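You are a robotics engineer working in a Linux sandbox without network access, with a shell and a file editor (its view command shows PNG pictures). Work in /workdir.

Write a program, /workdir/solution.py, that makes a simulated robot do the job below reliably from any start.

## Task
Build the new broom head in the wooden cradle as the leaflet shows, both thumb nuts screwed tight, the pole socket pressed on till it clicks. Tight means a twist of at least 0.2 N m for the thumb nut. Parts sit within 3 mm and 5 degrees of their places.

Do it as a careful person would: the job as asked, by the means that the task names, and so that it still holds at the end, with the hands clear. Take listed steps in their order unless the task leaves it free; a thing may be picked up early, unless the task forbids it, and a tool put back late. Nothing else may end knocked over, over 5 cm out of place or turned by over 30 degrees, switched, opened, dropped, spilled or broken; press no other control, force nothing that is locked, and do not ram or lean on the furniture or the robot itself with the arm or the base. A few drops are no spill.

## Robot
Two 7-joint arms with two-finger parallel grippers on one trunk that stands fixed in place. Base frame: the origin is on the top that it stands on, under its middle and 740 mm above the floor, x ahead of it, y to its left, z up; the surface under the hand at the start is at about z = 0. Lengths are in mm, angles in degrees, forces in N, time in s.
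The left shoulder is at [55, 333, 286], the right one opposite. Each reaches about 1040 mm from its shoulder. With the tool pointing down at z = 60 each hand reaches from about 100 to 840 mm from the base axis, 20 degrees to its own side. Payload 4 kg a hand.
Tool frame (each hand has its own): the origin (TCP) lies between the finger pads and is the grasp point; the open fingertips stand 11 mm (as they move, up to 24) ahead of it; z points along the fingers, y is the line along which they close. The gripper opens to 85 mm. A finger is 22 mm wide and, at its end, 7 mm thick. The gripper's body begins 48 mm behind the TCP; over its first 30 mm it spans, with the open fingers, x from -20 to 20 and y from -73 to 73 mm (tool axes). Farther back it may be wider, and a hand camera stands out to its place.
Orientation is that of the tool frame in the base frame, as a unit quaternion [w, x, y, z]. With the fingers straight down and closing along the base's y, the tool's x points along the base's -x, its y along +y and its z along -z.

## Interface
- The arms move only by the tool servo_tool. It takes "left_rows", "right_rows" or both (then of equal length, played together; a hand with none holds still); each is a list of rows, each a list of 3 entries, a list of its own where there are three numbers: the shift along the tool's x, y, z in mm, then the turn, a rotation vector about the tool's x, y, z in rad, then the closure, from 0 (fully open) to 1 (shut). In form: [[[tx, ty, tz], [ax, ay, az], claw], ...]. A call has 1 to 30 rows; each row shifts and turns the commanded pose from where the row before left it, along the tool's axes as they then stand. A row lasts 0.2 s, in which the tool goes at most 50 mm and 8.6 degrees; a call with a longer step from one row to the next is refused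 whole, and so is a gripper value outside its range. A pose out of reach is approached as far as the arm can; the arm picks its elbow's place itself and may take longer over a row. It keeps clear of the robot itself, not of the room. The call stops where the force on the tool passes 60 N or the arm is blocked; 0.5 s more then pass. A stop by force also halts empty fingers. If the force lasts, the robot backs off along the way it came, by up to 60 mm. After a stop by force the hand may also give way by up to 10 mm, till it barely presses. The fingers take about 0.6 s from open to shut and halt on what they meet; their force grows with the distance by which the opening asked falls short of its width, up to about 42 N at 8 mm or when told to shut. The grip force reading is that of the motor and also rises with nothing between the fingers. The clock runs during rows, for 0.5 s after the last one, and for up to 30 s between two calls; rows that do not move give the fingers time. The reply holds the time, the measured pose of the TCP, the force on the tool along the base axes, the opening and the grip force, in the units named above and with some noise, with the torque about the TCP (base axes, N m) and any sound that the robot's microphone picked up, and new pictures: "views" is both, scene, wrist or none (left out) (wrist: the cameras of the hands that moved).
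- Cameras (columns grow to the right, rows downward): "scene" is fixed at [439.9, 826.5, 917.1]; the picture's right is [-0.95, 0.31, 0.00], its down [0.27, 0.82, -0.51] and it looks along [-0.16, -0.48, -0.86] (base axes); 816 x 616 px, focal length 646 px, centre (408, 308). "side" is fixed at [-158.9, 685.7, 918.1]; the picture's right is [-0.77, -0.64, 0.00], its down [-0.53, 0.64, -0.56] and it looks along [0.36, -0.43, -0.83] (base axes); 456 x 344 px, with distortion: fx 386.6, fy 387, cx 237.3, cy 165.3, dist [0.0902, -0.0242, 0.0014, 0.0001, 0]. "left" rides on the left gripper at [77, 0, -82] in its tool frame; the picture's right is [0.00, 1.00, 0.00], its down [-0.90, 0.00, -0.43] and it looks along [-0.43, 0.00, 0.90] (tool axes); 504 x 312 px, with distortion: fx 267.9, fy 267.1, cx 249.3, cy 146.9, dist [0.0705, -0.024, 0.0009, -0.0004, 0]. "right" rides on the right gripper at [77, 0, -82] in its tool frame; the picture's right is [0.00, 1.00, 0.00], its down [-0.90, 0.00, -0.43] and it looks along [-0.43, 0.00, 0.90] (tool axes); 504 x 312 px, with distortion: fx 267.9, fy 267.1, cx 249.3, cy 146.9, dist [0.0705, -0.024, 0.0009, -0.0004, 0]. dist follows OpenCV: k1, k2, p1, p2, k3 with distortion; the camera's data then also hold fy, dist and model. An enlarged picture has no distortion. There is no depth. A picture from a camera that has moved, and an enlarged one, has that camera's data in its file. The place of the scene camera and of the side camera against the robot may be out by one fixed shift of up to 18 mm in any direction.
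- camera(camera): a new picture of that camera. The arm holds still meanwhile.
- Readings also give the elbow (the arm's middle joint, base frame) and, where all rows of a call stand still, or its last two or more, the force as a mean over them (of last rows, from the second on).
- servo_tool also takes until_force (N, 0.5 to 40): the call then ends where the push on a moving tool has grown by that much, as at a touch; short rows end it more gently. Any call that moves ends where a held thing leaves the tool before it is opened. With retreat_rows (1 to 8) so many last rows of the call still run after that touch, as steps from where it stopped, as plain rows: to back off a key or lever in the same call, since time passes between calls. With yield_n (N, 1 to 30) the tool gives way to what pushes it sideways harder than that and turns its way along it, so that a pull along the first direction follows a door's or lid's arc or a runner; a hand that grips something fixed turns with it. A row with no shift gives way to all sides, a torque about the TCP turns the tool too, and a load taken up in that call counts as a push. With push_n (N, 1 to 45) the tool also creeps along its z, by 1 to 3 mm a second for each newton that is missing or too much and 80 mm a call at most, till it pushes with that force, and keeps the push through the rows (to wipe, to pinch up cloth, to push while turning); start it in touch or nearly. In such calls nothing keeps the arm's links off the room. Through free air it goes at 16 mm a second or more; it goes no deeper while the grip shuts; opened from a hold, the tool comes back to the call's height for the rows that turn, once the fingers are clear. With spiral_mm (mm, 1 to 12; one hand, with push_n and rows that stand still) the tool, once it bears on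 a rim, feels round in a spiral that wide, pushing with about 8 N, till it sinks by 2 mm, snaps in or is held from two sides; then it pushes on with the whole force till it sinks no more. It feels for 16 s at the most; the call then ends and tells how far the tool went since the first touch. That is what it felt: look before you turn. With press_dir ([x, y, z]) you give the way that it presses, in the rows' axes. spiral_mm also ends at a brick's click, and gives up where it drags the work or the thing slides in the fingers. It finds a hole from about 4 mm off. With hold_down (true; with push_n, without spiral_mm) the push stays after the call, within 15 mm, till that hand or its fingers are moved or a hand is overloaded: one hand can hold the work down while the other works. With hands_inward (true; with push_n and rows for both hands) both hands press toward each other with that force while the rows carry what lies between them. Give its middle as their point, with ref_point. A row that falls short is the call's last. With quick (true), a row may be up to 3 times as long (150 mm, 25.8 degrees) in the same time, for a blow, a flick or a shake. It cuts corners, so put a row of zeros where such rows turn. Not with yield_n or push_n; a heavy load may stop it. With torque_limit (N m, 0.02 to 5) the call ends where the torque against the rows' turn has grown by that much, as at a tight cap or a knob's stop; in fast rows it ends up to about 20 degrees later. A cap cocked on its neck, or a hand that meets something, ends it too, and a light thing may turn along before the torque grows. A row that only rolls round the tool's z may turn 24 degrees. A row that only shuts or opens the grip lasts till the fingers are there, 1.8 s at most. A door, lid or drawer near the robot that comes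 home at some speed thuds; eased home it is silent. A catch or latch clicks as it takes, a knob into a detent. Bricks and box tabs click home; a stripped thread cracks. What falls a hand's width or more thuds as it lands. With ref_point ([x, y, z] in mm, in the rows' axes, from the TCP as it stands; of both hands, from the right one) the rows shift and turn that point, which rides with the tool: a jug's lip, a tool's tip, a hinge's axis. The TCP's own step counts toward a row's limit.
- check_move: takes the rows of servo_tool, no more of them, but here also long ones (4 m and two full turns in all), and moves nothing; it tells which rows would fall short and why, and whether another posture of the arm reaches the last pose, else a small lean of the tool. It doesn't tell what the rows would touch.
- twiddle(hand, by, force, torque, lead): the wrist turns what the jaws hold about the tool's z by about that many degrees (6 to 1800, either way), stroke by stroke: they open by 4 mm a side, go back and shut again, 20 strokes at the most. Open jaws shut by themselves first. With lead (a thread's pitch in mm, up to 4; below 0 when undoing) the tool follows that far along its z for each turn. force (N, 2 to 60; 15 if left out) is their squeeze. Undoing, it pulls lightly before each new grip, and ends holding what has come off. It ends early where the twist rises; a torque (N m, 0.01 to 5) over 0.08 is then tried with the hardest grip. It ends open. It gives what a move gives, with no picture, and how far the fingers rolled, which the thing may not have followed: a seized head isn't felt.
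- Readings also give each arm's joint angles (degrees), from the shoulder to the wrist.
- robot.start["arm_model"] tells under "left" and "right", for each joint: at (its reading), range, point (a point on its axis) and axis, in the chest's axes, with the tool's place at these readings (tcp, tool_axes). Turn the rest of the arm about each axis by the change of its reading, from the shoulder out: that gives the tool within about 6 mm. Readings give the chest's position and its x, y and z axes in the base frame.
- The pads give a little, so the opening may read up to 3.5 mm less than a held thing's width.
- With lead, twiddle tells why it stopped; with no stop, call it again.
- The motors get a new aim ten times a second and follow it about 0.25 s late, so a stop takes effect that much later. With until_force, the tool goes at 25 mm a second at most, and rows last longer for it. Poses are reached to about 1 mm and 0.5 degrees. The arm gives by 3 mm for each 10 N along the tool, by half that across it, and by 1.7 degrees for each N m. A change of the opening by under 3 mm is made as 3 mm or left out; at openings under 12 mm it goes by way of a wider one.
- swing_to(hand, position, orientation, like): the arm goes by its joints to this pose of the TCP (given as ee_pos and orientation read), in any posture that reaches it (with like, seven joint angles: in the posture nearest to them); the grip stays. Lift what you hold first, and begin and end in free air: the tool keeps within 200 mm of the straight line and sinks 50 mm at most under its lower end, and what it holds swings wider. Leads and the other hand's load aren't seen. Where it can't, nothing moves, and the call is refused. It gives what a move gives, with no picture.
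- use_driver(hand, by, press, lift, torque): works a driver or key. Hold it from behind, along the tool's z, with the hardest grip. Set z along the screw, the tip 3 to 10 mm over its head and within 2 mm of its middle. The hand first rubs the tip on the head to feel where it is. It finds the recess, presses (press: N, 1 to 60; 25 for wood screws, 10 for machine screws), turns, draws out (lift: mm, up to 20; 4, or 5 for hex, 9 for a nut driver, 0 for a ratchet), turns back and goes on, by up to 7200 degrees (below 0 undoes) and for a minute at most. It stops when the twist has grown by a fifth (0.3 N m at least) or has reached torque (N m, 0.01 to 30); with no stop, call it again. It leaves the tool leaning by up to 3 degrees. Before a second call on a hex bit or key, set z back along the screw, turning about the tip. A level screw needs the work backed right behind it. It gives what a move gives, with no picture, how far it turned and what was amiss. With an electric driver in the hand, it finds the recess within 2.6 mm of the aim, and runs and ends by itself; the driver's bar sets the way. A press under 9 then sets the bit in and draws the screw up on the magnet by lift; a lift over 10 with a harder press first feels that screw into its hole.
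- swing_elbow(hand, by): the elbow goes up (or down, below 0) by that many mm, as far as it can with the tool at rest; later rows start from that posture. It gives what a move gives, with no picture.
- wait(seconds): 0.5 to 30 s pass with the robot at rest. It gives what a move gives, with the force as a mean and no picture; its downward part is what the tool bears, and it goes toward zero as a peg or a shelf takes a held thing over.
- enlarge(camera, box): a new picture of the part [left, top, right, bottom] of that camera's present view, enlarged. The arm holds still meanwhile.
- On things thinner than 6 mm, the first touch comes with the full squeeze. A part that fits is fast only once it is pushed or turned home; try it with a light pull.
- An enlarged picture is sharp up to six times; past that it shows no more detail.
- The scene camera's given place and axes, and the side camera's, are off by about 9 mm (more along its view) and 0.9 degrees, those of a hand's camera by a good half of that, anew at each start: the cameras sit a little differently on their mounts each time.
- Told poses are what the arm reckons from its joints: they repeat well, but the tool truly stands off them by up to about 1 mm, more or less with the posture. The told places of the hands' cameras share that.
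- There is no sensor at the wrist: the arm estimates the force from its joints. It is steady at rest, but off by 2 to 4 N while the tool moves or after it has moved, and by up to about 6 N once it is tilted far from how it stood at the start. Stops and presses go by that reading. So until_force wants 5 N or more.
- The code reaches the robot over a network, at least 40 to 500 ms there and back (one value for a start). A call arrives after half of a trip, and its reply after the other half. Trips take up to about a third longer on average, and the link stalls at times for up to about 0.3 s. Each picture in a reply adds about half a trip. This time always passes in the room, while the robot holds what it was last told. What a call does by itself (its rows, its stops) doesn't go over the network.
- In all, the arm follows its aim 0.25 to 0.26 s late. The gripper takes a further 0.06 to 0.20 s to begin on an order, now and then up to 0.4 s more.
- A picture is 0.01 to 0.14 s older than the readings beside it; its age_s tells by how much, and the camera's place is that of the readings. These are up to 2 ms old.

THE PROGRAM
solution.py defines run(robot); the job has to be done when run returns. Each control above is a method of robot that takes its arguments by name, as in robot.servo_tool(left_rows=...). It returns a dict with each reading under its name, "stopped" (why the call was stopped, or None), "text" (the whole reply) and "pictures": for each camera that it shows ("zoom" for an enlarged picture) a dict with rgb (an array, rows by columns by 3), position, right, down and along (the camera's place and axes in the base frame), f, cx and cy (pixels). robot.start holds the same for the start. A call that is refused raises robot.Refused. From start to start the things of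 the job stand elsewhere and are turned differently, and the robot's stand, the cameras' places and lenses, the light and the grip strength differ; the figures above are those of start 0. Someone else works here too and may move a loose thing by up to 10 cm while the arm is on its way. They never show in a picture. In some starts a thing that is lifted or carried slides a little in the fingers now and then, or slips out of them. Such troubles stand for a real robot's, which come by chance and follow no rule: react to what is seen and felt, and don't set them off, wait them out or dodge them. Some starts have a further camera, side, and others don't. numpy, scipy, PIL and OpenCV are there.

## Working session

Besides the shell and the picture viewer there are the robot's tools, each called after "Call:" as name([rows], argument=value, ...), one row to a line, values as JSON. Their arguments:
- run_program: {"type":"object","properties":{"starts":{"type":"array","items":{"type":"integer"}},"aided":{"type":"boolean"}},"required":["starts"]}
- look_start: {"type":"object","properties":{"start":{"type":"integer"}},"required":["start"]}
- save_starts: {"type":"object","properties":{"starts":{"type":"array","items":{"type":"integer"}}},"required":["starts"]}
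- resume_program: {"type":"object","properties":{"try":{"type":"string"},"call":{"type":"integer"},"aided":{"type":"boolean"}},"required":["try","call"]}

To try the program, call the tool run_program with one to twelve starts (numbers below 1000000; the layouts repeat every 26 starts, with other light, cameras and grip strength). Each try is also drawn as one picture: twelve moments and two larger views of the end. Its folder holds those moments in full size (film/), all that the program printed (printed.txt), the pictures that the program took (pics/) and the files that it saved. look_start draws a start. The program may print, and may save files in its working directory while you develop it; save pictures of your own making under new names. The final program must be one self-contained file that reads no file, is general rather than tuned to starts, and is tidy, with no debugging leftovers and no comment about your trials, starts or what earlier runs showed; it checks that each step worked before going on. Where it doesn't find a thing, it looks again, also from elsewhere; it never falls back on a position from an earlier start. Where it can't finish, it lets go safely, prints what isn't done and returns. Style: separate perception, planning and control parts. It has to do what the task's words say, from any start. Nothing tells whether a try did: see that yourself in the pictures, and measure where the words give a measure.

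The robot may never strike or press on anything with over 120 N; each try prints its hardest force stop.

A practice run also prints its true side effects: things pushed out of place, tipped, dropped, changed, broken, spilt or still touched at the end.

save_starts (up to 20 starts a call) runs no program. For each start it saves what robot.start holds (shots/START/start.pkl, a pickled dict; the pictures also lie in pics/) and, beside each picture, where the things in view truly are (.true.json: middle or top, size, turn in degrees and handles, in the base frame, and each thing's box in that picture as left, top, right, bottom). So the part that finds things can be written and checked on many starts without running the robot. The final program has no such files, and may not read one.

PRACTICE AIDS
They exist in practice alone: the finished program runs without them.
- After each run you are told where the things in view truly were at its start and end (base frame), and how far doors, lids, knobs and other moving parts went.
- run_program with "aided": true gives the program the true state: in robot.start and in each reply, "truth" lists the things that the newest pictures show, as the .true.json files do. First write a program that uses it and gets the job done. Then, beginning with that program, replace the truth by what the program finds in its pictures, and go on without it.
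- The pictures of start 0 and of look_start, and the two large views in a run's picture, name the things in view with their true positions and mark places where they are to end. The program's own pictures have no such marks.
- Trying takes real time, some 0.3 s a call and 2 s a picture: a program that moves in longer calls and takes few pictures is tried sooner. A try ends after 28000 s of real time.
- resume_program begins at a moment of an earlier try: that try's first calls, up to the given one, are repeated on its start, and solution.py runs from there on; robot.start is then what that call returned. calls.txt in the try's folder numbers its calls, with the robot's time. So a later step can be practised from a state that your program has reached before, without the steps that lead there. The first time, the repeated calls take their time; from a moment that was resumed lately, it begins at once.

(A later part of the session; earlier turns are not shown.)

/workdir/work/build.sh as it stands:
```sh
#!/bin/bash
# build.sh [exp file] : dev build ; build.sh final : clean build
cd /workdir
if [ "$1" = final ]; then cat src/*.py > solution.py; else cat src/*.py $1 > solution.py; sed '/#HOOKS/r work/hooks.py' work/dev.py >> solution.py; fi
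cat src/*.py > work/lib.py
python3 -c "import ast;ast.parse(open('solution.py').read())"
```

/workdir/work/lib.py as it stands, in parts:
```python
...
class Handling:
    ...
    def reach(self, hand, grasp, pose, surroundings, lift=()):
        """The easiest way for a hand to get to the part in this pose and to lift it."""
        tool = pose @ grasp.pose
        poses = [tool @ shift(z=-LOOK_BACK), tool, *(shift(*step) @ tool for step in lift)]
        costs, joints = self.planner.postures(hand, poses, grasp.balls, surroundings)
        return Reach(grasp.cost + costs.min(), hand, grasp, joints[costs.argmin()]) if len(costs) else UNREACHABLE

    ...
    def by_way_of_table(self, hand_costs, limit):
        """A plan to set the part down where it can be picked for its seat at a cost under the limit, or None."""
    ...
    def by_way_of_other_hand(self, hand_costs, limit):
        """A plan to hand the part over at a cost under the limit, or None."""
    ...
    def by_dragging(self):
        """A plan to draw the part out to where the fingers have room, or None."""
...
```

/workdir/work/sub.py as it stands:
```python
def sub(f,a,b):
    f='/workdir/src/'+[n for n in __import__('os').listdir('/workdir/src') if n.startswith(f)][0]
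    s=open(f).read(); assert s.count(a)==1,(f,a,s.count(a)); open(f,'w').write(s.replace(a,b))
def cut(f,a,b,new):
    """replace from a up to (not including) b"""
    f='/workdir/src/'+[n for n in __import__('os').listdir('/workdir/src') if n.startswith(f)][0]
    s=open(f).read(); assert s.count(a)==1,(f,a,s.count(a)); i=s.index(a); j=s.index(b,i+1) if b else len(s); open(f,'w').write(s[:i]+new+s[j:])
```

Call:
run_program(starts=[5200,5228,5256,5286,5314,5342], aided=true)

```text
start 5200: the program ran to its end; ended at 1155 s after 484 calls; force stops 0; side effects: none; picture: runs/041_start5200/film.png
truly, at the start (base frame, mm): slotted frame middle [406.0, 201.0, 25.0], turned -87.0 degrees; bristle block middle [168.0, 611.0, 50.0], turned -108.0 degrees; bristle block middle [221.0, 594.0, 50.0], turned -108.0 degrees; bristle block middle [137.0, 516.0, 50.0], turned -108.0 degrees; bristle block middle [191.0, 499.0, 50.0], turned -108.0 degrees; squeegee strip middle [419.0, 609.0, 50.0], turned -89.0 degrees; head cover middle [173.0, 79.0, 23.0], turned -32.0 degrees; thumb nut middle [522.0, -14.0, 8.0], turned 11.0 degrees; thumb nut middle [451.0, -60.0, 8.0], turned -166.0 degrees; pole socket middle [531.0, 53.0, 15.0], turned -27.0 degrees; bristle holder middle [179.0, 555.0, 18.0], turned -108.0 degrees; strip holder middle [418.0, 609.0, 15.0], turned -89.0 degrees; leaflet middle [619.0, 311.0, 133.0], turned -89.0 degrees; refill carton middle [660.0, -130.0, 60.0], turned -96.0 degrees
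truly, at the end (base frame, mm): slotted frame middle [300.0, 311.0, 99.0], turned -89.0 degrees; bristle block middle [317.0, 265.0, 64.0], turned 91.0 degrees; bristle block middle [316.0, 358.0, 64.0], turned -89.0 degrees; bristle block middle [284.0, 265.0, 64.0], turned 91.0 degrees; bristle block middle [283.0, 357.0, 64.0], turned -90.0 degrees; squeegee strip middle [300.0, 312.0, 64.0], turned -89.0 degrees; head cover middle [300.0, 311.0, 109.0], turned -90.0 degrees; thumb nut middle [301.0, 209.0, 120.0], turned 51.0 degrees; thumb nut middle [299.0, 413.0, 120.0], turned -100.0 degrees; pole socket middle [300.0, 311.0, 145.0], turned -14.0 degrees
While fitting the socket: the part slipped out of the fingers.
The broom head is built.

start 5228: the program ran to its end; ended at 1031 s after 389 calls; force stops 0; side effects: none; picture: runs/041_start5228/film.png
truly, at the start (base frame, mm): slotted frame middle [399.0, 386.0, 25.0], turned -94.0 degrees; bristle block middle [201.0, 627.0, 50.0], turned -83.0 degrees; bristle block middle [257.0, 634.0, 50.0], turned -83.0 degrees; bristle block middle [214.0, 528.0, 50.0], turned -83.0 degrees; bristle block middle [269.0, 535.0, 50.0], turned -83.0 degrees; squeegee strip middle [352.0, 682.0, 50.0], turned -85.0 degrees; head cover middle [234.0, 47.0, 23.0], turned 3.0 degrees; thumb nut middle [385.0, 228.0, 8.0], turned 76.0 degrees; thumb nut middle [183.0, 141.0, 8.0], turned 31.0 degrees; pole socket middle [398.0, 161.0, 15.0], turned 78.0 degrees; strip holder middle [351.0, 682.0, 15.0], turned -85.0 degrees; bristle holder middle [235.0, 581.0, 18.0], turned -83.0 degrees; leaflet middle [611.0, 228.0, 133.0], turned -92.0 degrees; refill carton middle [660.0, -130.0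, 60.0], turned -96.0 degrees
truly, at the end (base frame, mm): slotted frame middle [301.0, 311.0, 99.0], turned -90.0 degrees; bristle block middle [318.0, 264.0, 64.0], turned -90.0 degrees; bristle block middle [285.0, 265.0, 64.0], turned 90.0 degrees; bristle block middle [285.0, 357.0, 64.0], turned -90.0 degrees; bristle block middle [318.0, 357.0, 64.0], turned -90.0 degrees; squeegee strip middle [301.0, 310.0, 64.0], turned -90.0 degrees; head cover middle [301.0, 311.0, 109.0], turned 90.0 degrees; thumb nut middle [301.0, 413.0, 120.0], turned 49.0 degrees; thumb nut middle [301.0, 209.0, 120.0], turned 7.0 degrees; pole socket middle [301.0, 311.0, 145.0], turned -60.0 degrees
The broom head is built.

start 5256: the program ran to its end; ended at 1033 s after 420 calls; force stops 0; side effects: none; picture: runs/041_start5256/film.png
truly, at the start (base frame, mm): slotted frame middle [238.0, -13.0, 25.0], turned -149.0 degrees; bristle block middle [195.0, 626.0, 50.0], turned -115.0 degrees; bristle block middle [245.0, 602.0, 50.0], turned -115.0 degrees; bristle block middle [152.0, 536.0, 50.0], turned -115.0 degrees; bristle block middle [203.0, 512.0, 50.0], turned -115.0 degrees; squeegee strip middle [357.0, 556.0, 50.0], turned -103.0 degrees; head cover middle [362.0, -198.0, 23.0], turned -178.0 degrees; thumb nut middle [508.0, -26.0, 8.0], turned -67.0 degrees; thumb nut middle [420.0, 181.0, 8.0], turned -28.0 degrees; pole socket middle [356.0, 155.0, 15.0], turned -116.0 degrees; bristle holder middle [199.0, 569.0, 18.0], turned -115.0 degrees; strip holder middle [355.0, 556.0, 15.0], turned -103.0 degrees; refill carton middle [610.0, -180.0, 60.0], turned -96.0 degrees; leaflet middle [563.0, 312.0, 133.0], turned -91.0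 degrees
truly, at the end (base frame, mm): slotted frame middle [250.0, 259.0, 99.0], turned -89.0 degrees; bristle block middle [267.0, 213.0, 64.0], turned 91.0 degrees; bristle block middle [266.0, 306.0, 64.0], turned 90.0 degrees; bristle block middle [234.0, 213.0, 64.0], turned 91.0 degrees; bristle block middle [233.0, 305.0, 64.0], turned 91.0 degrees; squeegee strip middle [250.0, 259.0, 64.0], turned 91.0 degrees; head cover middle [250.0, 260.0, 109.0], turned -89.0 degrees; thumb nut middle [249.0, 361.0, 120.0], turned -2.0 degrees; thumb nut middle [251.0, 157.0, 120.0], turned -55.0 degrees; pole socket middle [250.0, 259.0, 145.0], turned 40.0 degrees
The broom head is built.

start 5286: the program ran to its end; ended at 1256 s after 439 calls; force stops 0; side effects: none; picture: runs/041_start5286/film.png
truly, at the start (base frame, mm): slotted frame middle [428.0, 258.0, 25.0], turned 64.0 degrees; bristle block middle [176.0, 472.0, 50.0], turned -101.0 degrees; bristle block middle [231.0, 461.0, 50.0], turned -101.0 degrees; bristle block middle [156.0, 374.0, 50.0], turned -101.0 degrees; bristle block middle [211.0, 363.0, 50.0], turned -101.0 degrees; squeegee strip middle [324.0, 572.0, 50.0], turned -91.0 degrees; head cover middle [150.0, 79.0, 23.0], turned -67.0 degrees; thumb nut middle [417.0, 105.0, 8.0], turned -128.0 degrees; thumb nut middle [291.0, 11.0, 8.0], turned -88.0 degrees; pole socket middle [223.0, -134.0, 15.0], turned -132.0 degrees; strip holder middle [323.0, 572.0, 15.0], turned -91.0 degrees; leaflet middle [624.0, 210.0, 133.0], turned -90.0 degrees; bristle holder middle [194.0, 418.0, 18.0], turned -101.0 degrees
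truly, at the end (base frame, mm): slotted frame middle [299.0, 211.0, 99.0], turned 90.0 degrees; bristle block middle [283.0, 165.0, 64.0], turned 91.0 degrees; bristle block middle [316.0, 165.0, 64.0], turned -89.0 degrees; bristle block middle [283.0, 256.0, 64.0], turned -90.0 degrees; bristle block middle [316.0, 257.0, 64.0], turned -90.0 degrees; squeegee strip middle [299.0, 210.0, 64.0], turned -90.0 degrees; head cover middle [299.0, 210.0, 109.0], turned -90.0 degrees; thumb nut middle [300.0, 109.0, 120.0], turned -160.0 degrees; thumb nut middle [299.0, 313.0, 120.0], turned -112.0 degrees; pole socket middle [299.0, 210.0, 145.0], turned 39.0 degrees
The broom head is built.

start 5314: the program ran to its end; ended at 1027 s after 385 calls; force stops 0; side effects: none; picture: runs/041_start5314/film.png
truly, at the start (base frame, mm): slotted frame middle [423.0, 206.0, 25.0], turned 84.0 degrees; bristle block middle [303.0, 538.0, 50.0], turned -100.0 degrees; bristle block middle [358.0, 529.0, 50.0], turned -100.0 degrees; bristle block middle [286.0, 440.0, 50.0], turned -100.0 degrees; bristle block middle [341.0, 430.0, 50.0], turned -100.0 degrees; squeegee strip middle [431.0, 503.0, 50.0], turned -91.0 degrees; head cover middle [123.0, -77.0, 23.0], turned 90.0 degrees; thumb nut middle [315.0, -231.0, 8.0], turned 34.0 degrees; thumb nut middle [440.0, -7.0, 8.0], turned 46.0 degrees; pole socket middle [524.0, -136.0, 15.0], turned 69.0 degrees; strip holder middle [430.0, 503.0, 15.0], turned -91.0 degrees; leaflet middle [588.0, 235.0, 133.0], turned -87.0 degrees; bristle holder middle [322.0, 484.0, 18.0], turned -100.0 degrees; refill carton middle [660.0, -230.0, 60.0], turned -96.0 degrees
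truly, at the end (base frame, mm): slotted frame middle [301.0, 211.0, 99.0], turned 90.0 degrees; bristle block middle [285.0, 164.0, 64.0], turned 90.0 degrees; bristle block middle [318.0, 165.0, 64.0], turned -90.0 degrees; bristle block middle [284.0, 257.0, 64.0], turned 90.0 degrees; bristle block middle [318.0, 257.0, 64.0], turned -90.0 degrees; squeegee strip middle [301.0, 210.0, 64.0], turned -90.0 degrees; head cover middle [301.0, 211.0, 109.0], turned 90.0 degrees; thumb nut middle [301.0, 109.0, 120.0], turned 41.0 degrees; thumb nut middle [301.0, 313.0, 120.0], turned 19.0 degrees; pole socket middle [301.0, 211.0, 145.0], turned 62.0 degrees
The broom head is built.

start 5342: the program ran to its end; ended at 974 s after 385 calls; force stops 0; side effects: none; picture: runs/041_start5342/film.png
truly, at the start (base frame, mm): slotted frame middle [449.0, -102.0, 25.0], turned 95.0 degrees; bristle block middle [182.0, 191.0, 50.0], turned -122.0 degrees; bristle block middle [230.0, 161.0, 50.0], turned -122.0 degrees; bristle block middle [129.0, 106.0, 50.0], turned -122.0 degrees; bristle block middle [177.0, 76.0, 50.0], turned -122.0 degrees; squeegee strip middle [438.0, 156.0, 50.0], turned -106.0 degrees; head cover middle [410.0, -429.0, 23.0], turned 115.0 degrees; thumb nut middle [218.0, -104.0, 8.0], turned 104.0 degrees; thumb nut middle [487.0, -262.0, 8.0], turned -43.0 degrees; pole socket middle [360.0, -261.0, 15.0], turned -142.0 degrees; leaflet middle [627.0, -22.0, 133.0], turned -91.0 degrees; refill carton middle [660.0, -480.0, 60.0], turned -96.0 degrees; strip holder middle [437.0, 157.0, 15.0], turned -106.0 degrees
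truly, at the end (base frame, mm): slotted frame middle [301.0, -40.0, 99.0], turned 90.0 degrees; bristle block middle [285.0, 6.0, 64.0], turned -90.0 degrees; bristle block middle [285.0, -86.0, 64.0], turned -90.0 degrees; bristle block middle [318.0, 7.0, 64.0], turned -90.0 degrees; bristle block middle [318.0, -86.0, 64.0], turned -90.0 degrees; squeegee strip middle [302.0, -39.0, 64.0], turned -90.0 degrees; head cover middle [302.0, -39.0, 109.0], turned -90.0 degrees; thumb nut middle [301.0, 62.0, 120.0], turned 108.0 degrees; thumb nut middle [301.0, -142.0, 120.0], turned -10.0 degrees; pole socket middle [302.0, -39.0, 145.0], turned 30.0 degrees
The broom head is built.
```

```bash
cd /workdir/work; python3 na.py 041
```

```text
== 041_start5200
   278:f0.3 | 322:f0.3 | 368:T  the part slipped out of the fingers | 392:ms 0.85 [414 142 14] e[-0 -0 0] tilt 93/93 | socket True | 415:ref | 429:ms 0.86 [400 -160 14] e[-1 0 -0] tilt 93/93 | socket True | [429] plan seat left 9.7 w30 0s | 476:f0.2
== 041_start5228
   223:td37 | 281:f0.7 | 328:f0.2 | 382:f0.6
== 041_start5256
   89:td67 | 288:f0.6 | 341:f0.8 | 413:f0.8
== 041_start5286
   16:missing ['nut'] | 305:f1.2 | 353:f0.3 | 397:ref | 431:f0.7
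== 041_start5314
   279:f0.4 | 323:f0.2 | 378:f0.6
== 041_start5342
   276:f0.2 | 325:f0.7 | 377:f0.7
```

View /workdir/work/leaf.png

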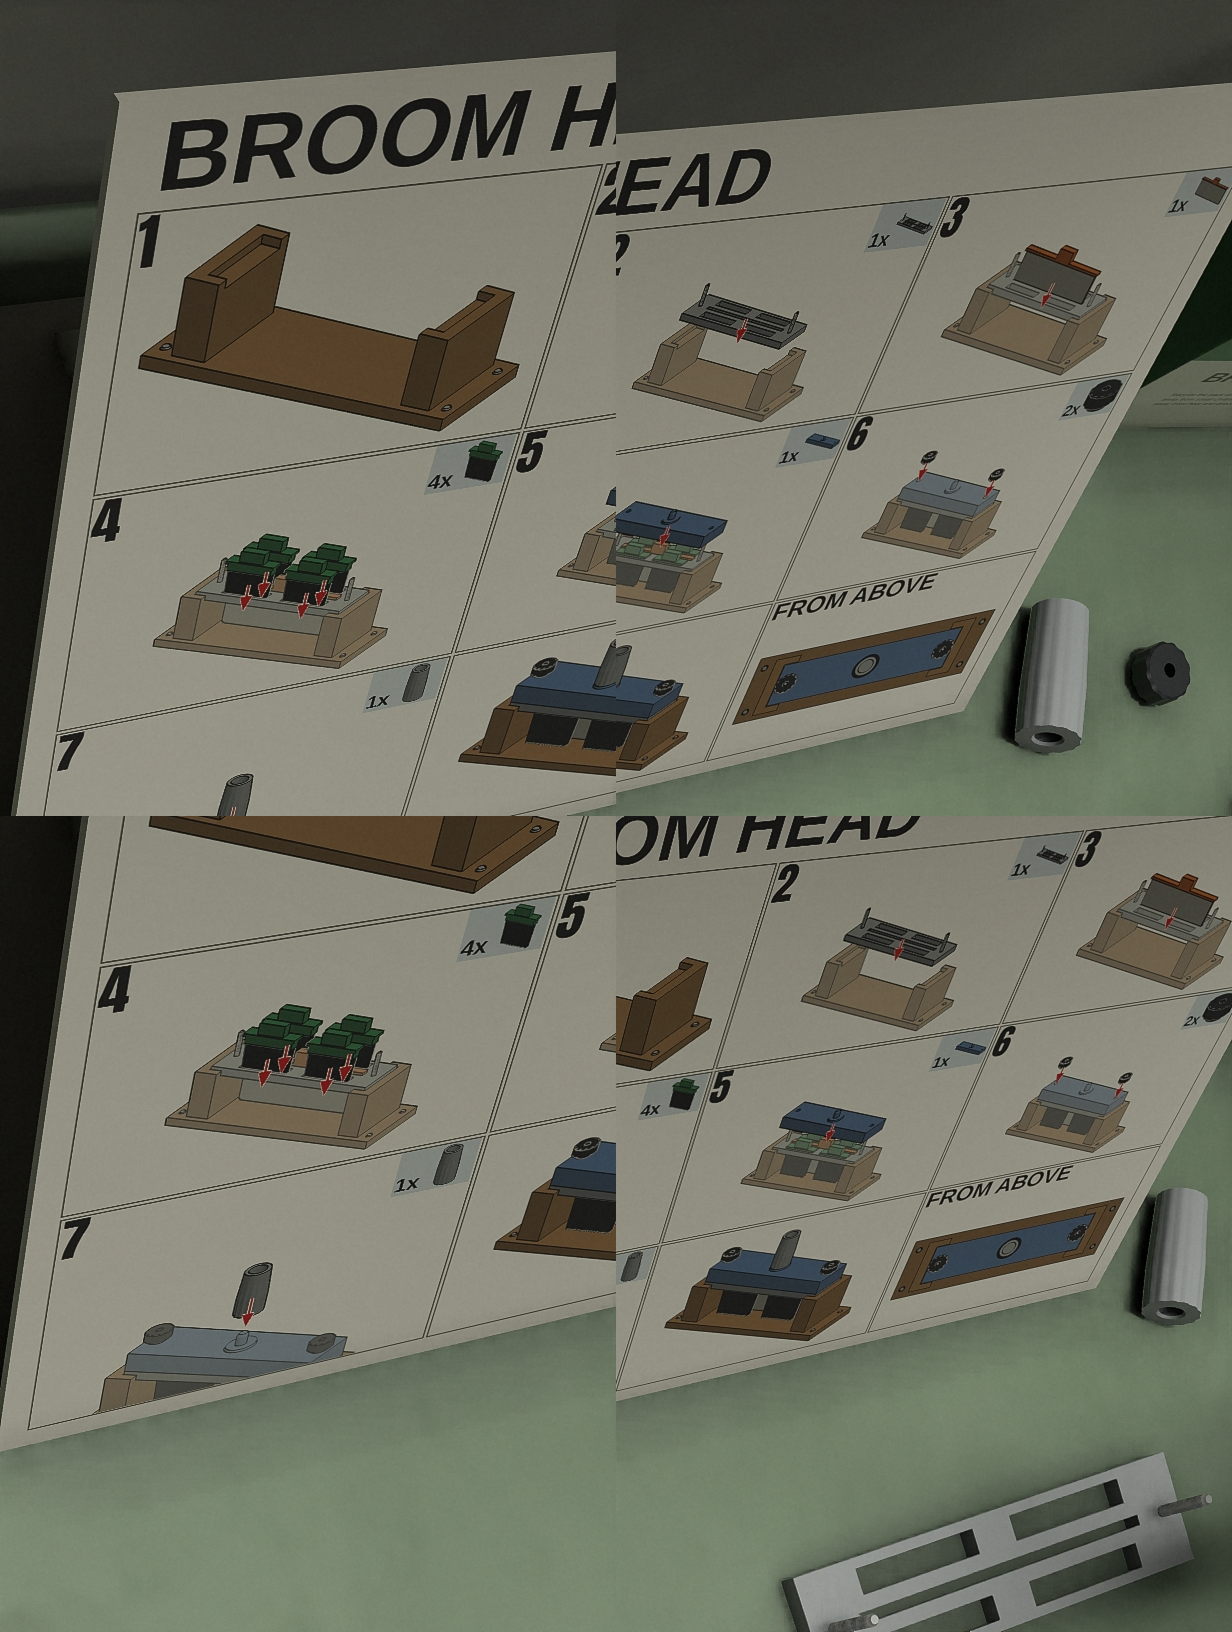

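```bash
cd /workdir; cat src/35_grasps.py
```

```text
# ---- Grasps

LOOK_BACK = 125.0
DOWN = turn("x", 180)
# How far a part has to be above its seat to be free of it.
SEAT_DEPTH = {"frame": 8, "strip": 67, "block": 67, "cover": 37, "nut": 6, "socket": 6}
# The rolls at which a fallen round part may be set down in between, so as to turn it over.
TURNING_ROLLS = {"nut": [90], "socket": [0]}
MEETING_POINTS = [(400, 0, 340), (400, 130, 340), (400, -130, 340), (350, 0, 450)]


class Grasp(NamedTuple):
    """The tool's pose on a part, the part's width there, and whether the part can be seated from it."""
    cost: float
    pose: np.ndarray
    width: float
    seating: bool

    @property
    def balls(self):
        return hand_balls(opening_for(self.width))


class Reach(NamedTuple):
    """How a hand gets to a part: its grasp, and the posture in which it first stands back from it."""
    cost: float
    hand: str
    grasp: Grasp
    joints: np.ndarray


def opening_for(width):
    return min(width + 16, 85.0)


def closing_directions(thing, grip):
    """The lines along which the fingers may close on a thing as it lies."""
    axis = thing.pose[:3, 2]
    if thing.kind not in ROUND or grip.closing is UPWARD:
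        lines = [thing.pose[:3, :3] @ grip.closing]
    elif abs(axis[2]) > 0.7:
        lines = [thing.pose[:3, :3] @ turn("z", heading)[:3, 0] for heading in range(0, 180, 30)]
    else:
        lines = [Rotation.from_rotvec(axis * roll, degrees=True).apply(unit(np.cross(axis, UPWARD)))
                 for roll in (0, -12, 12, -24, 24)]
    return [side * line for line in lines for side in SIDES if abs(line[2]) < 0.8]


def slant(direction):
    """The angle of a direction from straight down."""
    return np.degrees(np.arccos(np.clip(-direction[2], -1, 1)))


def tip_corners(width):
    """The outer corners of the fingertips, opened for this width, about the middle between them."""
    return np.array([(x, side * (opening_for(width) / 2 + 7), 0) for x in (-11, 11) for side in SIDES])


def deepest(thing, grip, tips, supports):
    """How far the fingertips can go on from a pose without meeting the table, the thing or what it lies on."""
    depths = np.arange(12, -4, -0.5)
    corners = carry(tips, tip_corners(grip.width) + depths[:, None, None] * UPWARD)
    free = corners[..., 2] > (1.8 if thing.fallen else 2.5)
    free &= carry(inverse(thing.pose), corners)[..., 2] > grip.floor
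    for support in supports:
        free &= support.shape.distance(carry(inverse(support.pose), corners)) > 2.5
    half = grip.width / 2 + 1.5
    pads = np.array(list(itertools.product((-11, 0, 11), (-half, half), range(-40, 1, 2))))
    for depth in depths[free.all(1)]:
        if thing.shape.distance(carry(inverse(thing.pose) @ tips @ shift(z=depth), pads)).min() > 0:
            return depth
    return None


def grasps(thing, grips, supports=(), most_slant=65):
    """The ways to hold a thing as it lies by these grips."""
    found = []
    for grip in grips:
        for across, tilt, offset in itertools.product(closing_directions(thing, grip), range(-180, 180, 15),
                                                      grip.offsets):
            ahead = unit(np.cross(across, -UPWARD))
            tips = (pose_of(np.c_[ahead, across, np.cross(ahead, across)], carry(thing.pose, grip.point))
                    @ turn("y", tilt) @ shift(offset))
            depth = deepest(thing, grip, tips, supports) if slant(tips[:3, 2]) < most_slant else None
            if depth is None:
                continue
            pose = inverse(thing.pose) @ tips @ shift(z=depth - fingertip(grip.width))
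            if (thing.shape.distance(carry(pose, WRIST_BALLS[:, :3])) > WRIST_BALLS[:, 3]).all():
                cost = grip.cost + (slant(tips[:3, 2]) / 22) ** 2 + (across[2] / 0.25) ** 2
                cost += (max(3 - depth, 0) / 3) ** 2 + (offset / 8) ** 2
                found.append(Grasp(cost, pose, grip.width, np.isfinite(grip.floor)))
    return found


def hands_apart(first, second):
    """The gap between two hands on one part."""
    return gap_between(*(carry_balls(grasp.pose[None], grasp.balls)[0] for grasp in (first, second))).min()


@functools.cache
def grasps_aloft(kind):
    """The ways to hold a part that hangs in the air: those that can seat it, and further ones."""
    aloft = Thing(kind, shift(z=500))
    further = [grasp._replace(cost=8.0, seating=False) for grasp in grasps(aloft, RESCUE_GRIPS[kind], most_slant=181)]
    return grasps(aloft, GRIPS[kind], most_slant=35), further


def neighbours(thing, world, reach):
    points = carry(thing.pose, thing.shape.points[::3])
    return [other for other in world.besides(thing) if other.kind not in ("leaflet", "carton")
            and other.shape.distance(carry(inverse(other.pose), points)).min() < reach]


def lift_way(thing, world):
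    """The shifts that raise a thing over what stands round it, drawing it out first where that hangs over it."""
    near, points = neighbours(thing, world, 45), carry(thing.pose, thing.shape.points[::3])
    level = max([0.0] + [other.corners[:, 2].max() for other in near]) + 25
    rise = max(level - thing.corners[:, 2].min(), 40) * UPWARD

    def gap(way):
        moved = points + np.concatenate([np.linspace(first, last, 16) for first, last in way])[:, None]
        return min([0.0] + [other.shape.distance(carry(inverse(other.pose), moved)).min() for other in near])

    if thing.fallen:
        allowed = gap([(0 * rise, 0 * rise)]) - 1.5
        for distance, heading in [(0, 0), *itertools.product(range(15, 91, 15), range(0, 360, 45))]:
            out = distance * turn("z", heading)[:3, 0] + 2 * UPWARD
            if gap([(2 * UPWARD, out), (out, out + rise)]) > allowed:
                return [2 * UPWARD, out, out + rise][0 if distance else 2:]
    return [rise]


def bearings(thing):
    """The ways to bear on a thing from above with the shut fingertips."""
    balls, found = hand_balls(0), []
    spots = carry(thing.pose, thing.shape.balls()[:, :3])
    spots = spots[np.unique((spots - thing.middle)[:, :2] // 22, axis=0, return_index=True)[1]]
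    heights = np.arange(thing.corners[:, 2].max() + 10, 2, -1)
    for spot, heading, tilt in itertools.product(spots, range(0, 360, 30), (0, -25, 25, -45, 45)):
        tool = shift(*spot[:2]) @ turn("z", heading) @ DOWN @ turn("y", tilt) @ shift(z=-fingertip(0))
        placed = carry(tool, balls[:, :3]) + heights[:, None, None] * UPWARD
        gaps = thing.shape.distance(carry(inverse(thing.pose), placed)) - balls[:, 3]
        touch = (gaps.min(1) < 0).argmax()
        if gaps[touch].min() < 0 < gaps[touch, balls[:, 2] < 15].min():
            cost = (tilt / 22) ** 2 + np.linalg.norm((spot - thing.middle)[:2]) / 20
            found.append(Grasp(cost, inverse(thing.pose) @ raised(tool, heights[touch]), 0, False))
    return found


def slip(thing, grasp, way):
    """How far fingertips that bear on a thing would come free of it as they set off; below zero where they push it."""
    balls = hand_balls(0)
    moved = carry(inverse(thing.pose) @ shift(*8 * unit(way)) @ thing.pose @ grasp.pose, balls[:, :3])
    return (thing.shape.distance(moved) - balls[:, 3]).min()


def drag_ways(thing, world):
    """Level shifts along which a thing can be drawn without meeting others, by the room that they leave it."""
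    points, rated = carry(thing.pose, thing.shape.points[::3]) + 2 * UPWARD, []
    for distance, heading in itertools.product((30, 55, 80), range(0, 360, 20)):
        way = distance * turn("z", heading)[:3, 0]
        moved = points + np.linspace(0 * way, way, 12)[:, None]
        gaps = np.min([other.shape.distance(carry(inverse(other.pose), moved)) for other in world.besides(thing)], 0)
        x, y = moved[..., 0], moved[..., 1]
        gaps = np.min([gaps, x - 130, world.back - x, world.left - y, y - world.right], (0, 2))
        if gaps.min() > min(gaps[0], 0) - 1:
            rated.append((min(gaps[-1], 50) - 0.1 * np.linalg.norm((thing.middle + way - MEETING_POINTS[0])[:2]), way))
    return [way for _, way in sorted(rated, key=lambda pair: -pair[0])]


def seat_variants(kind, seat):
    """The poses in which a part fills a seat."""
    return [seat @ turn("z", heading) for heading in range(0, 360, 30 if kind in ROUND else 180)]


def hover(kind, tool):
    """The tool's pose high over a seat, from where the part is lined up."""
    return raised(tool, SEAT_DEPTH[kind] + (30 if kind == "cover" else 50))


def landing_slant(tool, width, slack=0.0):
    """The slant of a hand that sets a part down; infinite where it is too flat or its fingers meet the table."""
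    tips = carry(tool @ shift(z=fingertip(width)), tip_corners(width))
    return slant(tool[:3, 2]) if slant(tool[:3, 2]) < 70 and tips[:, 2].min() > 0.5 - slack else np.inf


def landing_postures(planner, hand, kind, tool, width, surroundings, slack=0.0):
    """Costs and joint angles, at the hover pose, of the postures that can put a part down at this tool pose.

    The slack, in mm, eases the gaps for a part that sits in the fingers a little otherwise than was planned.
    """
    lean = landing_slant(tool, width, slack)
    if np.isinf(lean):
        return np.zeros(0), np.zeros((0, 7))
    poses = [hover(kind, tool), tool, tool @ shift(z=-LOOK_BACK)]
    costs, joints = planner.postures(hand, poses, hand_balls(opening_for(width)), surroundings, 2 - slack)
    return costs + (lean / 22) ** 2, joints


def free_spots(thing, world):
    """Yields places on the table with room for a thing and a hand, the best first."""
    spots = np.array(list(itertools.product(range(280, 481, 40), range(-480, 481, 40), [20])), float)
    room = np.min([other.shape.distance(carry(inverse(other.pose), spots)) - 0.4 * other.shape.high[2]
                   for other in world.besides(thing)], 0)
    room = np.minimum.reduce([room, world.back - spots[:, 0] - 100, world.left - spots[:, 1] - 100,
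                              spots[:, 1] - world.right - 100])
    room -= np.linalg.norm(thing.shape.high - thing.shape.low) / 2
    for _ in range(4):
        x, y, _ = spots[(np.minimum(room, 120) - 0.1 * np.linalg.norm(spots - thing.middle, axis=1)).argmax()]
        yield x, y
        room[np.linalg.norm(spots[:, :2] - (x, y), axis=1) < 120] = -np.inf


def stagings(thing, world):
    """Yields poses on the table in which a thing may be set down in between."""
    rolls = [ROLLS[thing.kind][0]] if thing.kind not in IN_HOLDER else []
    rolls += TURNING_ROLLS.get(thing.kind, []) if thing.fallen else []
    for (x, y), heading, roll in itertools.product(free_spots(thing, world), (-90, -135, -45, 180, 0, 135, 45), rolls):
        yield rest_pose(thing.kind, x, y, heading, roll)


def meeting_poses(grasp_of):
    """Poses of a part in which the two hands on it reach in from their own sides."""
    left, right = (carry(grasp_of[hand].pose, [(0, 0, 0), (0, 0, -300)]) for hand in HANDS)
    spin = Rotation.align_vectors([ACROSS], [left[1] - right[1]])[0].as_matrix()
    centred = pose_of(spin, -spin @ (left[0] + right[0]) / 2)
    return [shift(*point) @ turn("y", roll) @ centred for point in MEETING_POINTS for roll in range(0, 360, 30)]


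class Plan(NamedTuple):
    """How a part is got at, and its route from there: "seat", "other hand", "table" or "drag"."""
    reach: Reach
    route: str
    goals: list


class Handling:
    """Plans how the hands take one part to its seat."""

    def __init__(self, planner, thing, seat, riders=()):
        self.planner, self.thing, self.seats = planner, thing, seat_variants(thing.kind, seat)
        self.surroundings = {hand: planner.surroundings(hand, [thing, *riders]) for hand in HANDS}
        self.landing_costs = {}

    def landing_cost(self, hand, grasp, goals):
        keys = []
        for goal in goals:
            tool = goal @ grasp.pose
            keys.append((hand, *np.round(tool * [5, 5, 5, 0.2]).flat))
            if keys[-1] not in self.landing_costs:
                costs, _ = landing_postures(self.planner, hand, self.thing.kind, tool, grasp.width,
                                            self.surroundings[hand])
                self.landing_costs[keys[-1]] = costs.min(initial=np.inf)
        return min(self.landing_costs[key] for key in keys)

    def reach(self, hand, grasp, pose, surroundings, lift=()):
        """The easiest way for a hand to get to the part in this pose and to lift it."""
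        tool = pose @ grasp.pose
        poses = [tool @ shift(z=-LOOK_BACK), tool, *(shift(*step) @ tool for step in lift)]
        costs, joints = self.planner.postures(hand, poses, grasp.balls, surroundings)
        return Reach(grasp.cost + costs.min(), hand, grasp, joints[costs.argmin()]) if len(costs) else UNREACHABLE

    def pick(self, thing, least_onward, onward, hand_costs):
        """The easiest pick of the part as it lies, given a lower bound and the cost of going on from a grasp."""
        world, best = self.planner.world, UNREACHABLE
        rescue, supports = (RESCUE_GRIPS[thing.kind], neighbours(thing, world, 5)) if thing.fallen else ([], [])
        options = [(grasp.cost + least_onward(grasp), grasp)
                   for grasp in grasps(thing, GRIPS[thing.kind] + rescue, supports)]
        lift = lift_way(thing, world)
        for (least, grasp), hand in itertools.product(sorted(options, key=lambda option: option[0])[:240], HANDS):
            if least >= best.cost:
                break
            reach = self.reach(hand, grasp, thing.pose, self.surroundings[hand], lift)
            if reach.cost + least - grasp.cost < best.cost:
                best = easiest([best, reach._replace(cost=reach.cost + hand_costs[hand] + onward(hand, grasp))])
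        return best

    def pick_for(self, thing, goals, hand_costs):
        """The easiest pick from which one hand can set the part down in one of the goal poses."""
        def least_onward(grasp):
            if goals is self.seats and not grasp.seating:
                return np.inf
            return (min(landing_slant(goal @ grasp.pose, grasp.width) for goal in goals) / 22) ** 2

        return self.pick(thing, least_onward, lambda hand, grasp: self.landing_cost(hand, grasp, goals), hand_costs)

    def second_grasps(self, taker, first):
        """Grasps for the taker, clear of the first: those that seat the part, or else that leave room for one."""
        def clear_of(grasp, options):
            gaps = [(hands_apart(grasp, option), option) for option in options]
            return [option._replace(cost=option.cost + 6 * max(1 - gap / 30, 0) ** 2)
                    for gap, option in gaps if gap > 12]

        def seating_after(grasp, hand):
            costed = [option._replace(cost=option.cost + self.landing_cost(hand, option, self.seats))
                      for option in clear_of(grasp, seating)]
            return sorted((option for option in costed if np.isfinite(option.cost)), key=lambda option: option.cost)

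        seating, further = grasps_aloft(self.thing.kind)
        relays = (relay._replace(cost=relay.cost + last.cost) for relay in clear_of(first, further)
                  for last in seating_after(relay, other_hand(taker))[:1])
        return (seating_after(first, taker) or sorted(relays, key=lambda option: option.cost))[:4]

    def takeover(self, taker, options, pose, giver_joints, giver_width):
        """The easiest way for a hand to get to the part as the other one holds it."""
        surroundings = self.planner.surroundings(taker, [self.thing], giver_joints, giver_width)
        return easiest(self.reach(taker, grasp, pose, surroundings) for grasp in options)

    def meetings(self, giver, first):
        """Ways to hand the part over, the easiest first: the cost, and the giver's tool pose and posture."""
        taker, found = other_hand(giver), [(np.inf, None, None)]
        for second in self.second_grasps(taker, first):
            if second.cost > found[0][0] - 2 or not (second.seating or np.isfinite(self.meetings(taker, second)[0][0])):
                continue
            for pose in meeting_poses({giver: first, taker: second}):
                tool = pose @ first.pose
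                costs, joints = self.planner.postures(giver, [tool, tool @ shift(z=-LOOK_BACK)], first.balls,
                                                      self.surroundings[giver], least_gap=10)
                if costs.min(initial=np.inf) + second.cost < found[0][0]:
                    posture = joints[costs.argmin()]
                    cost = costs.min() + self.takeover(taker, [second], pose, posture, first.width).cost
                    found = sorted([*found, (cost, tool, posture)], key=lambda way: way[0])
        return found

    def by_way_of_table(self, hand_costs, limit):
        """A plan to set the part down where it can be picked for its seat at a cost under the limit, or None."""
        for pose in stagings(self.thing, self.planner.world):
            goals, staged = seat_variants(self.thing.kind, pose), Thing(self.thing.kind, pose)
            there, staged.fallen = self.pick_for(self.thing, goals, hand_costs), self.thing.fallen
            if there.hand and self.pick_for(staged, self.seats, dict.fromkeys(HANDS, 0)).cost < limit:
                return Plan(there, "table", goals)
        return None

    def by_way_of_other_hand(self, hand_costs, limit):
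        """A plan to hand the part over at a cost under the limit, or None."""
        def least_onward(grasp):
            return min((second.cost + 3 for hand in HANDS for second in self.second_grasps(hand, grasp)),
                       default=np.inf)

        reach = self.pick(self.thing, least_onward, lambda hand, grasp: self.meetings(hand, grasp)[0][0], hand_costs)
        return Plan(reach, "other hand", self.seats) if reach.cost < limit else None

    def can_pick(self, pose):
        """Whether a hand could take the part at all if it lay in this pose."""
        thing = Thing(self.thing.kind, pose)
        thing.fallen = self.thing.fallen
        return bool(self.pick(thing, lambda _: 0, lambda *_: 0, dict.fromkeys(HANDS, 0)).hand)

    def by_dragging(self):
        """A plan to draw the part out to where the fingers have room, or None."""
        thing, options = self.thing, bearings(self.thing)
        ways = drag_ways(thing, self.planner.world)[:16]
        for way in sorted(ways, key=lambda way: not self.can_pick(shift(*way) @ thing.pose)):
            best = UNREACHABLE
            costed = [grasp._replace(cost=grasp.cost + 0.7 * (8 + slip(thing, grasp, way))) for grasp in options]
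            for grasp, hand in itertools.product(sorted(costed, key=lambda grasp: grasp.cost)[:400], HANDS):
                if grasp.cost < best.cost:
                    best = easiest([best, self.reach(hand, grasp, thing.pose, self.surroundings[hand], [way / 2, way])])
            if best.hand:
                return Plan(best, "drag", [shift(*way) @ thing.pose])
        return None

    def plan(self, hand_costs):
        """The plan for the part as it lies: straight to its seat unless a way round is much easier."""
        thing = self.thing
        plan = Plan(self.pick_for(thing, self.seats, hand_costs), "seat", self.seats)
        limit = plan.reach.cost - 6
        if limit > (20 if thing.fallen else 10) and self.can_pick(thing.pose):
            plan = (self.by_way_of_table(hand_costs, min(limit, 20 if thing.fallen else 13))
                    or thing.fallen and self.by_way_of_other_hand(hand_costs, limit) or plan)
        return thing.fallen and not plan.reach.hand and self.by_dragging() or plan


UNREACHABLE = Reach(np.inf, None, None, None)


def easiest(reaches):
    return min(reaches, key=lambda reach: reach.cost, default=UNREACHABLE)


def plan_upright(planner, thing, height, width, hand_costs):
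    """The hand, tool pose and posture for working on a seated thing from straight above, with room to turn."""
    options = []
    tools = [shift(*thing.pose[:3, 3]) @ shift(z=height) @ turn("z", heading) @ DOWN for heading in range(0, 360, 30)]
    for hand in HANDS:
        surroundings = planner.surroundings(hand, [thing])
        crowding = max(0.0, planner.WANTED_GAP - planner.hand_gap(hand, tools, hand_balls(width), surroundings))
        for tool in tools:
            costs, joints = planner.postures(hand, [tool @ shift(z=-LOOK_BACK), tool], hand_balls(width), surroundings)
            if len(costs):
                costs = costs + hand_costs[hand] + crowding / 3 + (joints[:, 6] / 90) ** 2
                options.append((costs.min(), hand, tool, joints[costs.argmin()]))
    if not options:
        raise NoWay(f"no hand can get over the {thing.kind}")
    return min(options, key=lambda option: option[0])[1:]
```

```bash
cd /workdir/work; python3 - <<'E'
from sub import *
sub('35','''            plan = (self.by_way_of_table(hand_costs, min(limit, 20 if thing.fallen else 13))
                    or thing.fallen and self.by_way_of_other_hand(hand_costs, limit) or plan)
        return thing.fallen and not plan.reach.hand and self.by_dragging() or plan
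''','''            way_round = self.by_way_of_table(hand_costs, min(limit, 20 if thing.fallen else 13))
            if thing.fallen and not way_round:
                way_round = self.by_way_of_other_hand(hand_costs, limit)
            plan = way_round or plan
        if thing.fallen and not plan.reach.hand:
            return self.by_dragging() or plan
        return plan
''')
E
cat exp1.py; cd ..; work/build.sh work/exp1.py
```

```text
MAX_TROUBLES = 14
SKIP_NUTS = 1
import random as _r
DROP = {k: [None] * _r.randrange(COUNTS[k]) + [(_r.uniform(0, 0.8), _r.choice([0, 0, 15, -15]))] for k in _r.sample(list(SEATS), 4)}
print(DROP)
```

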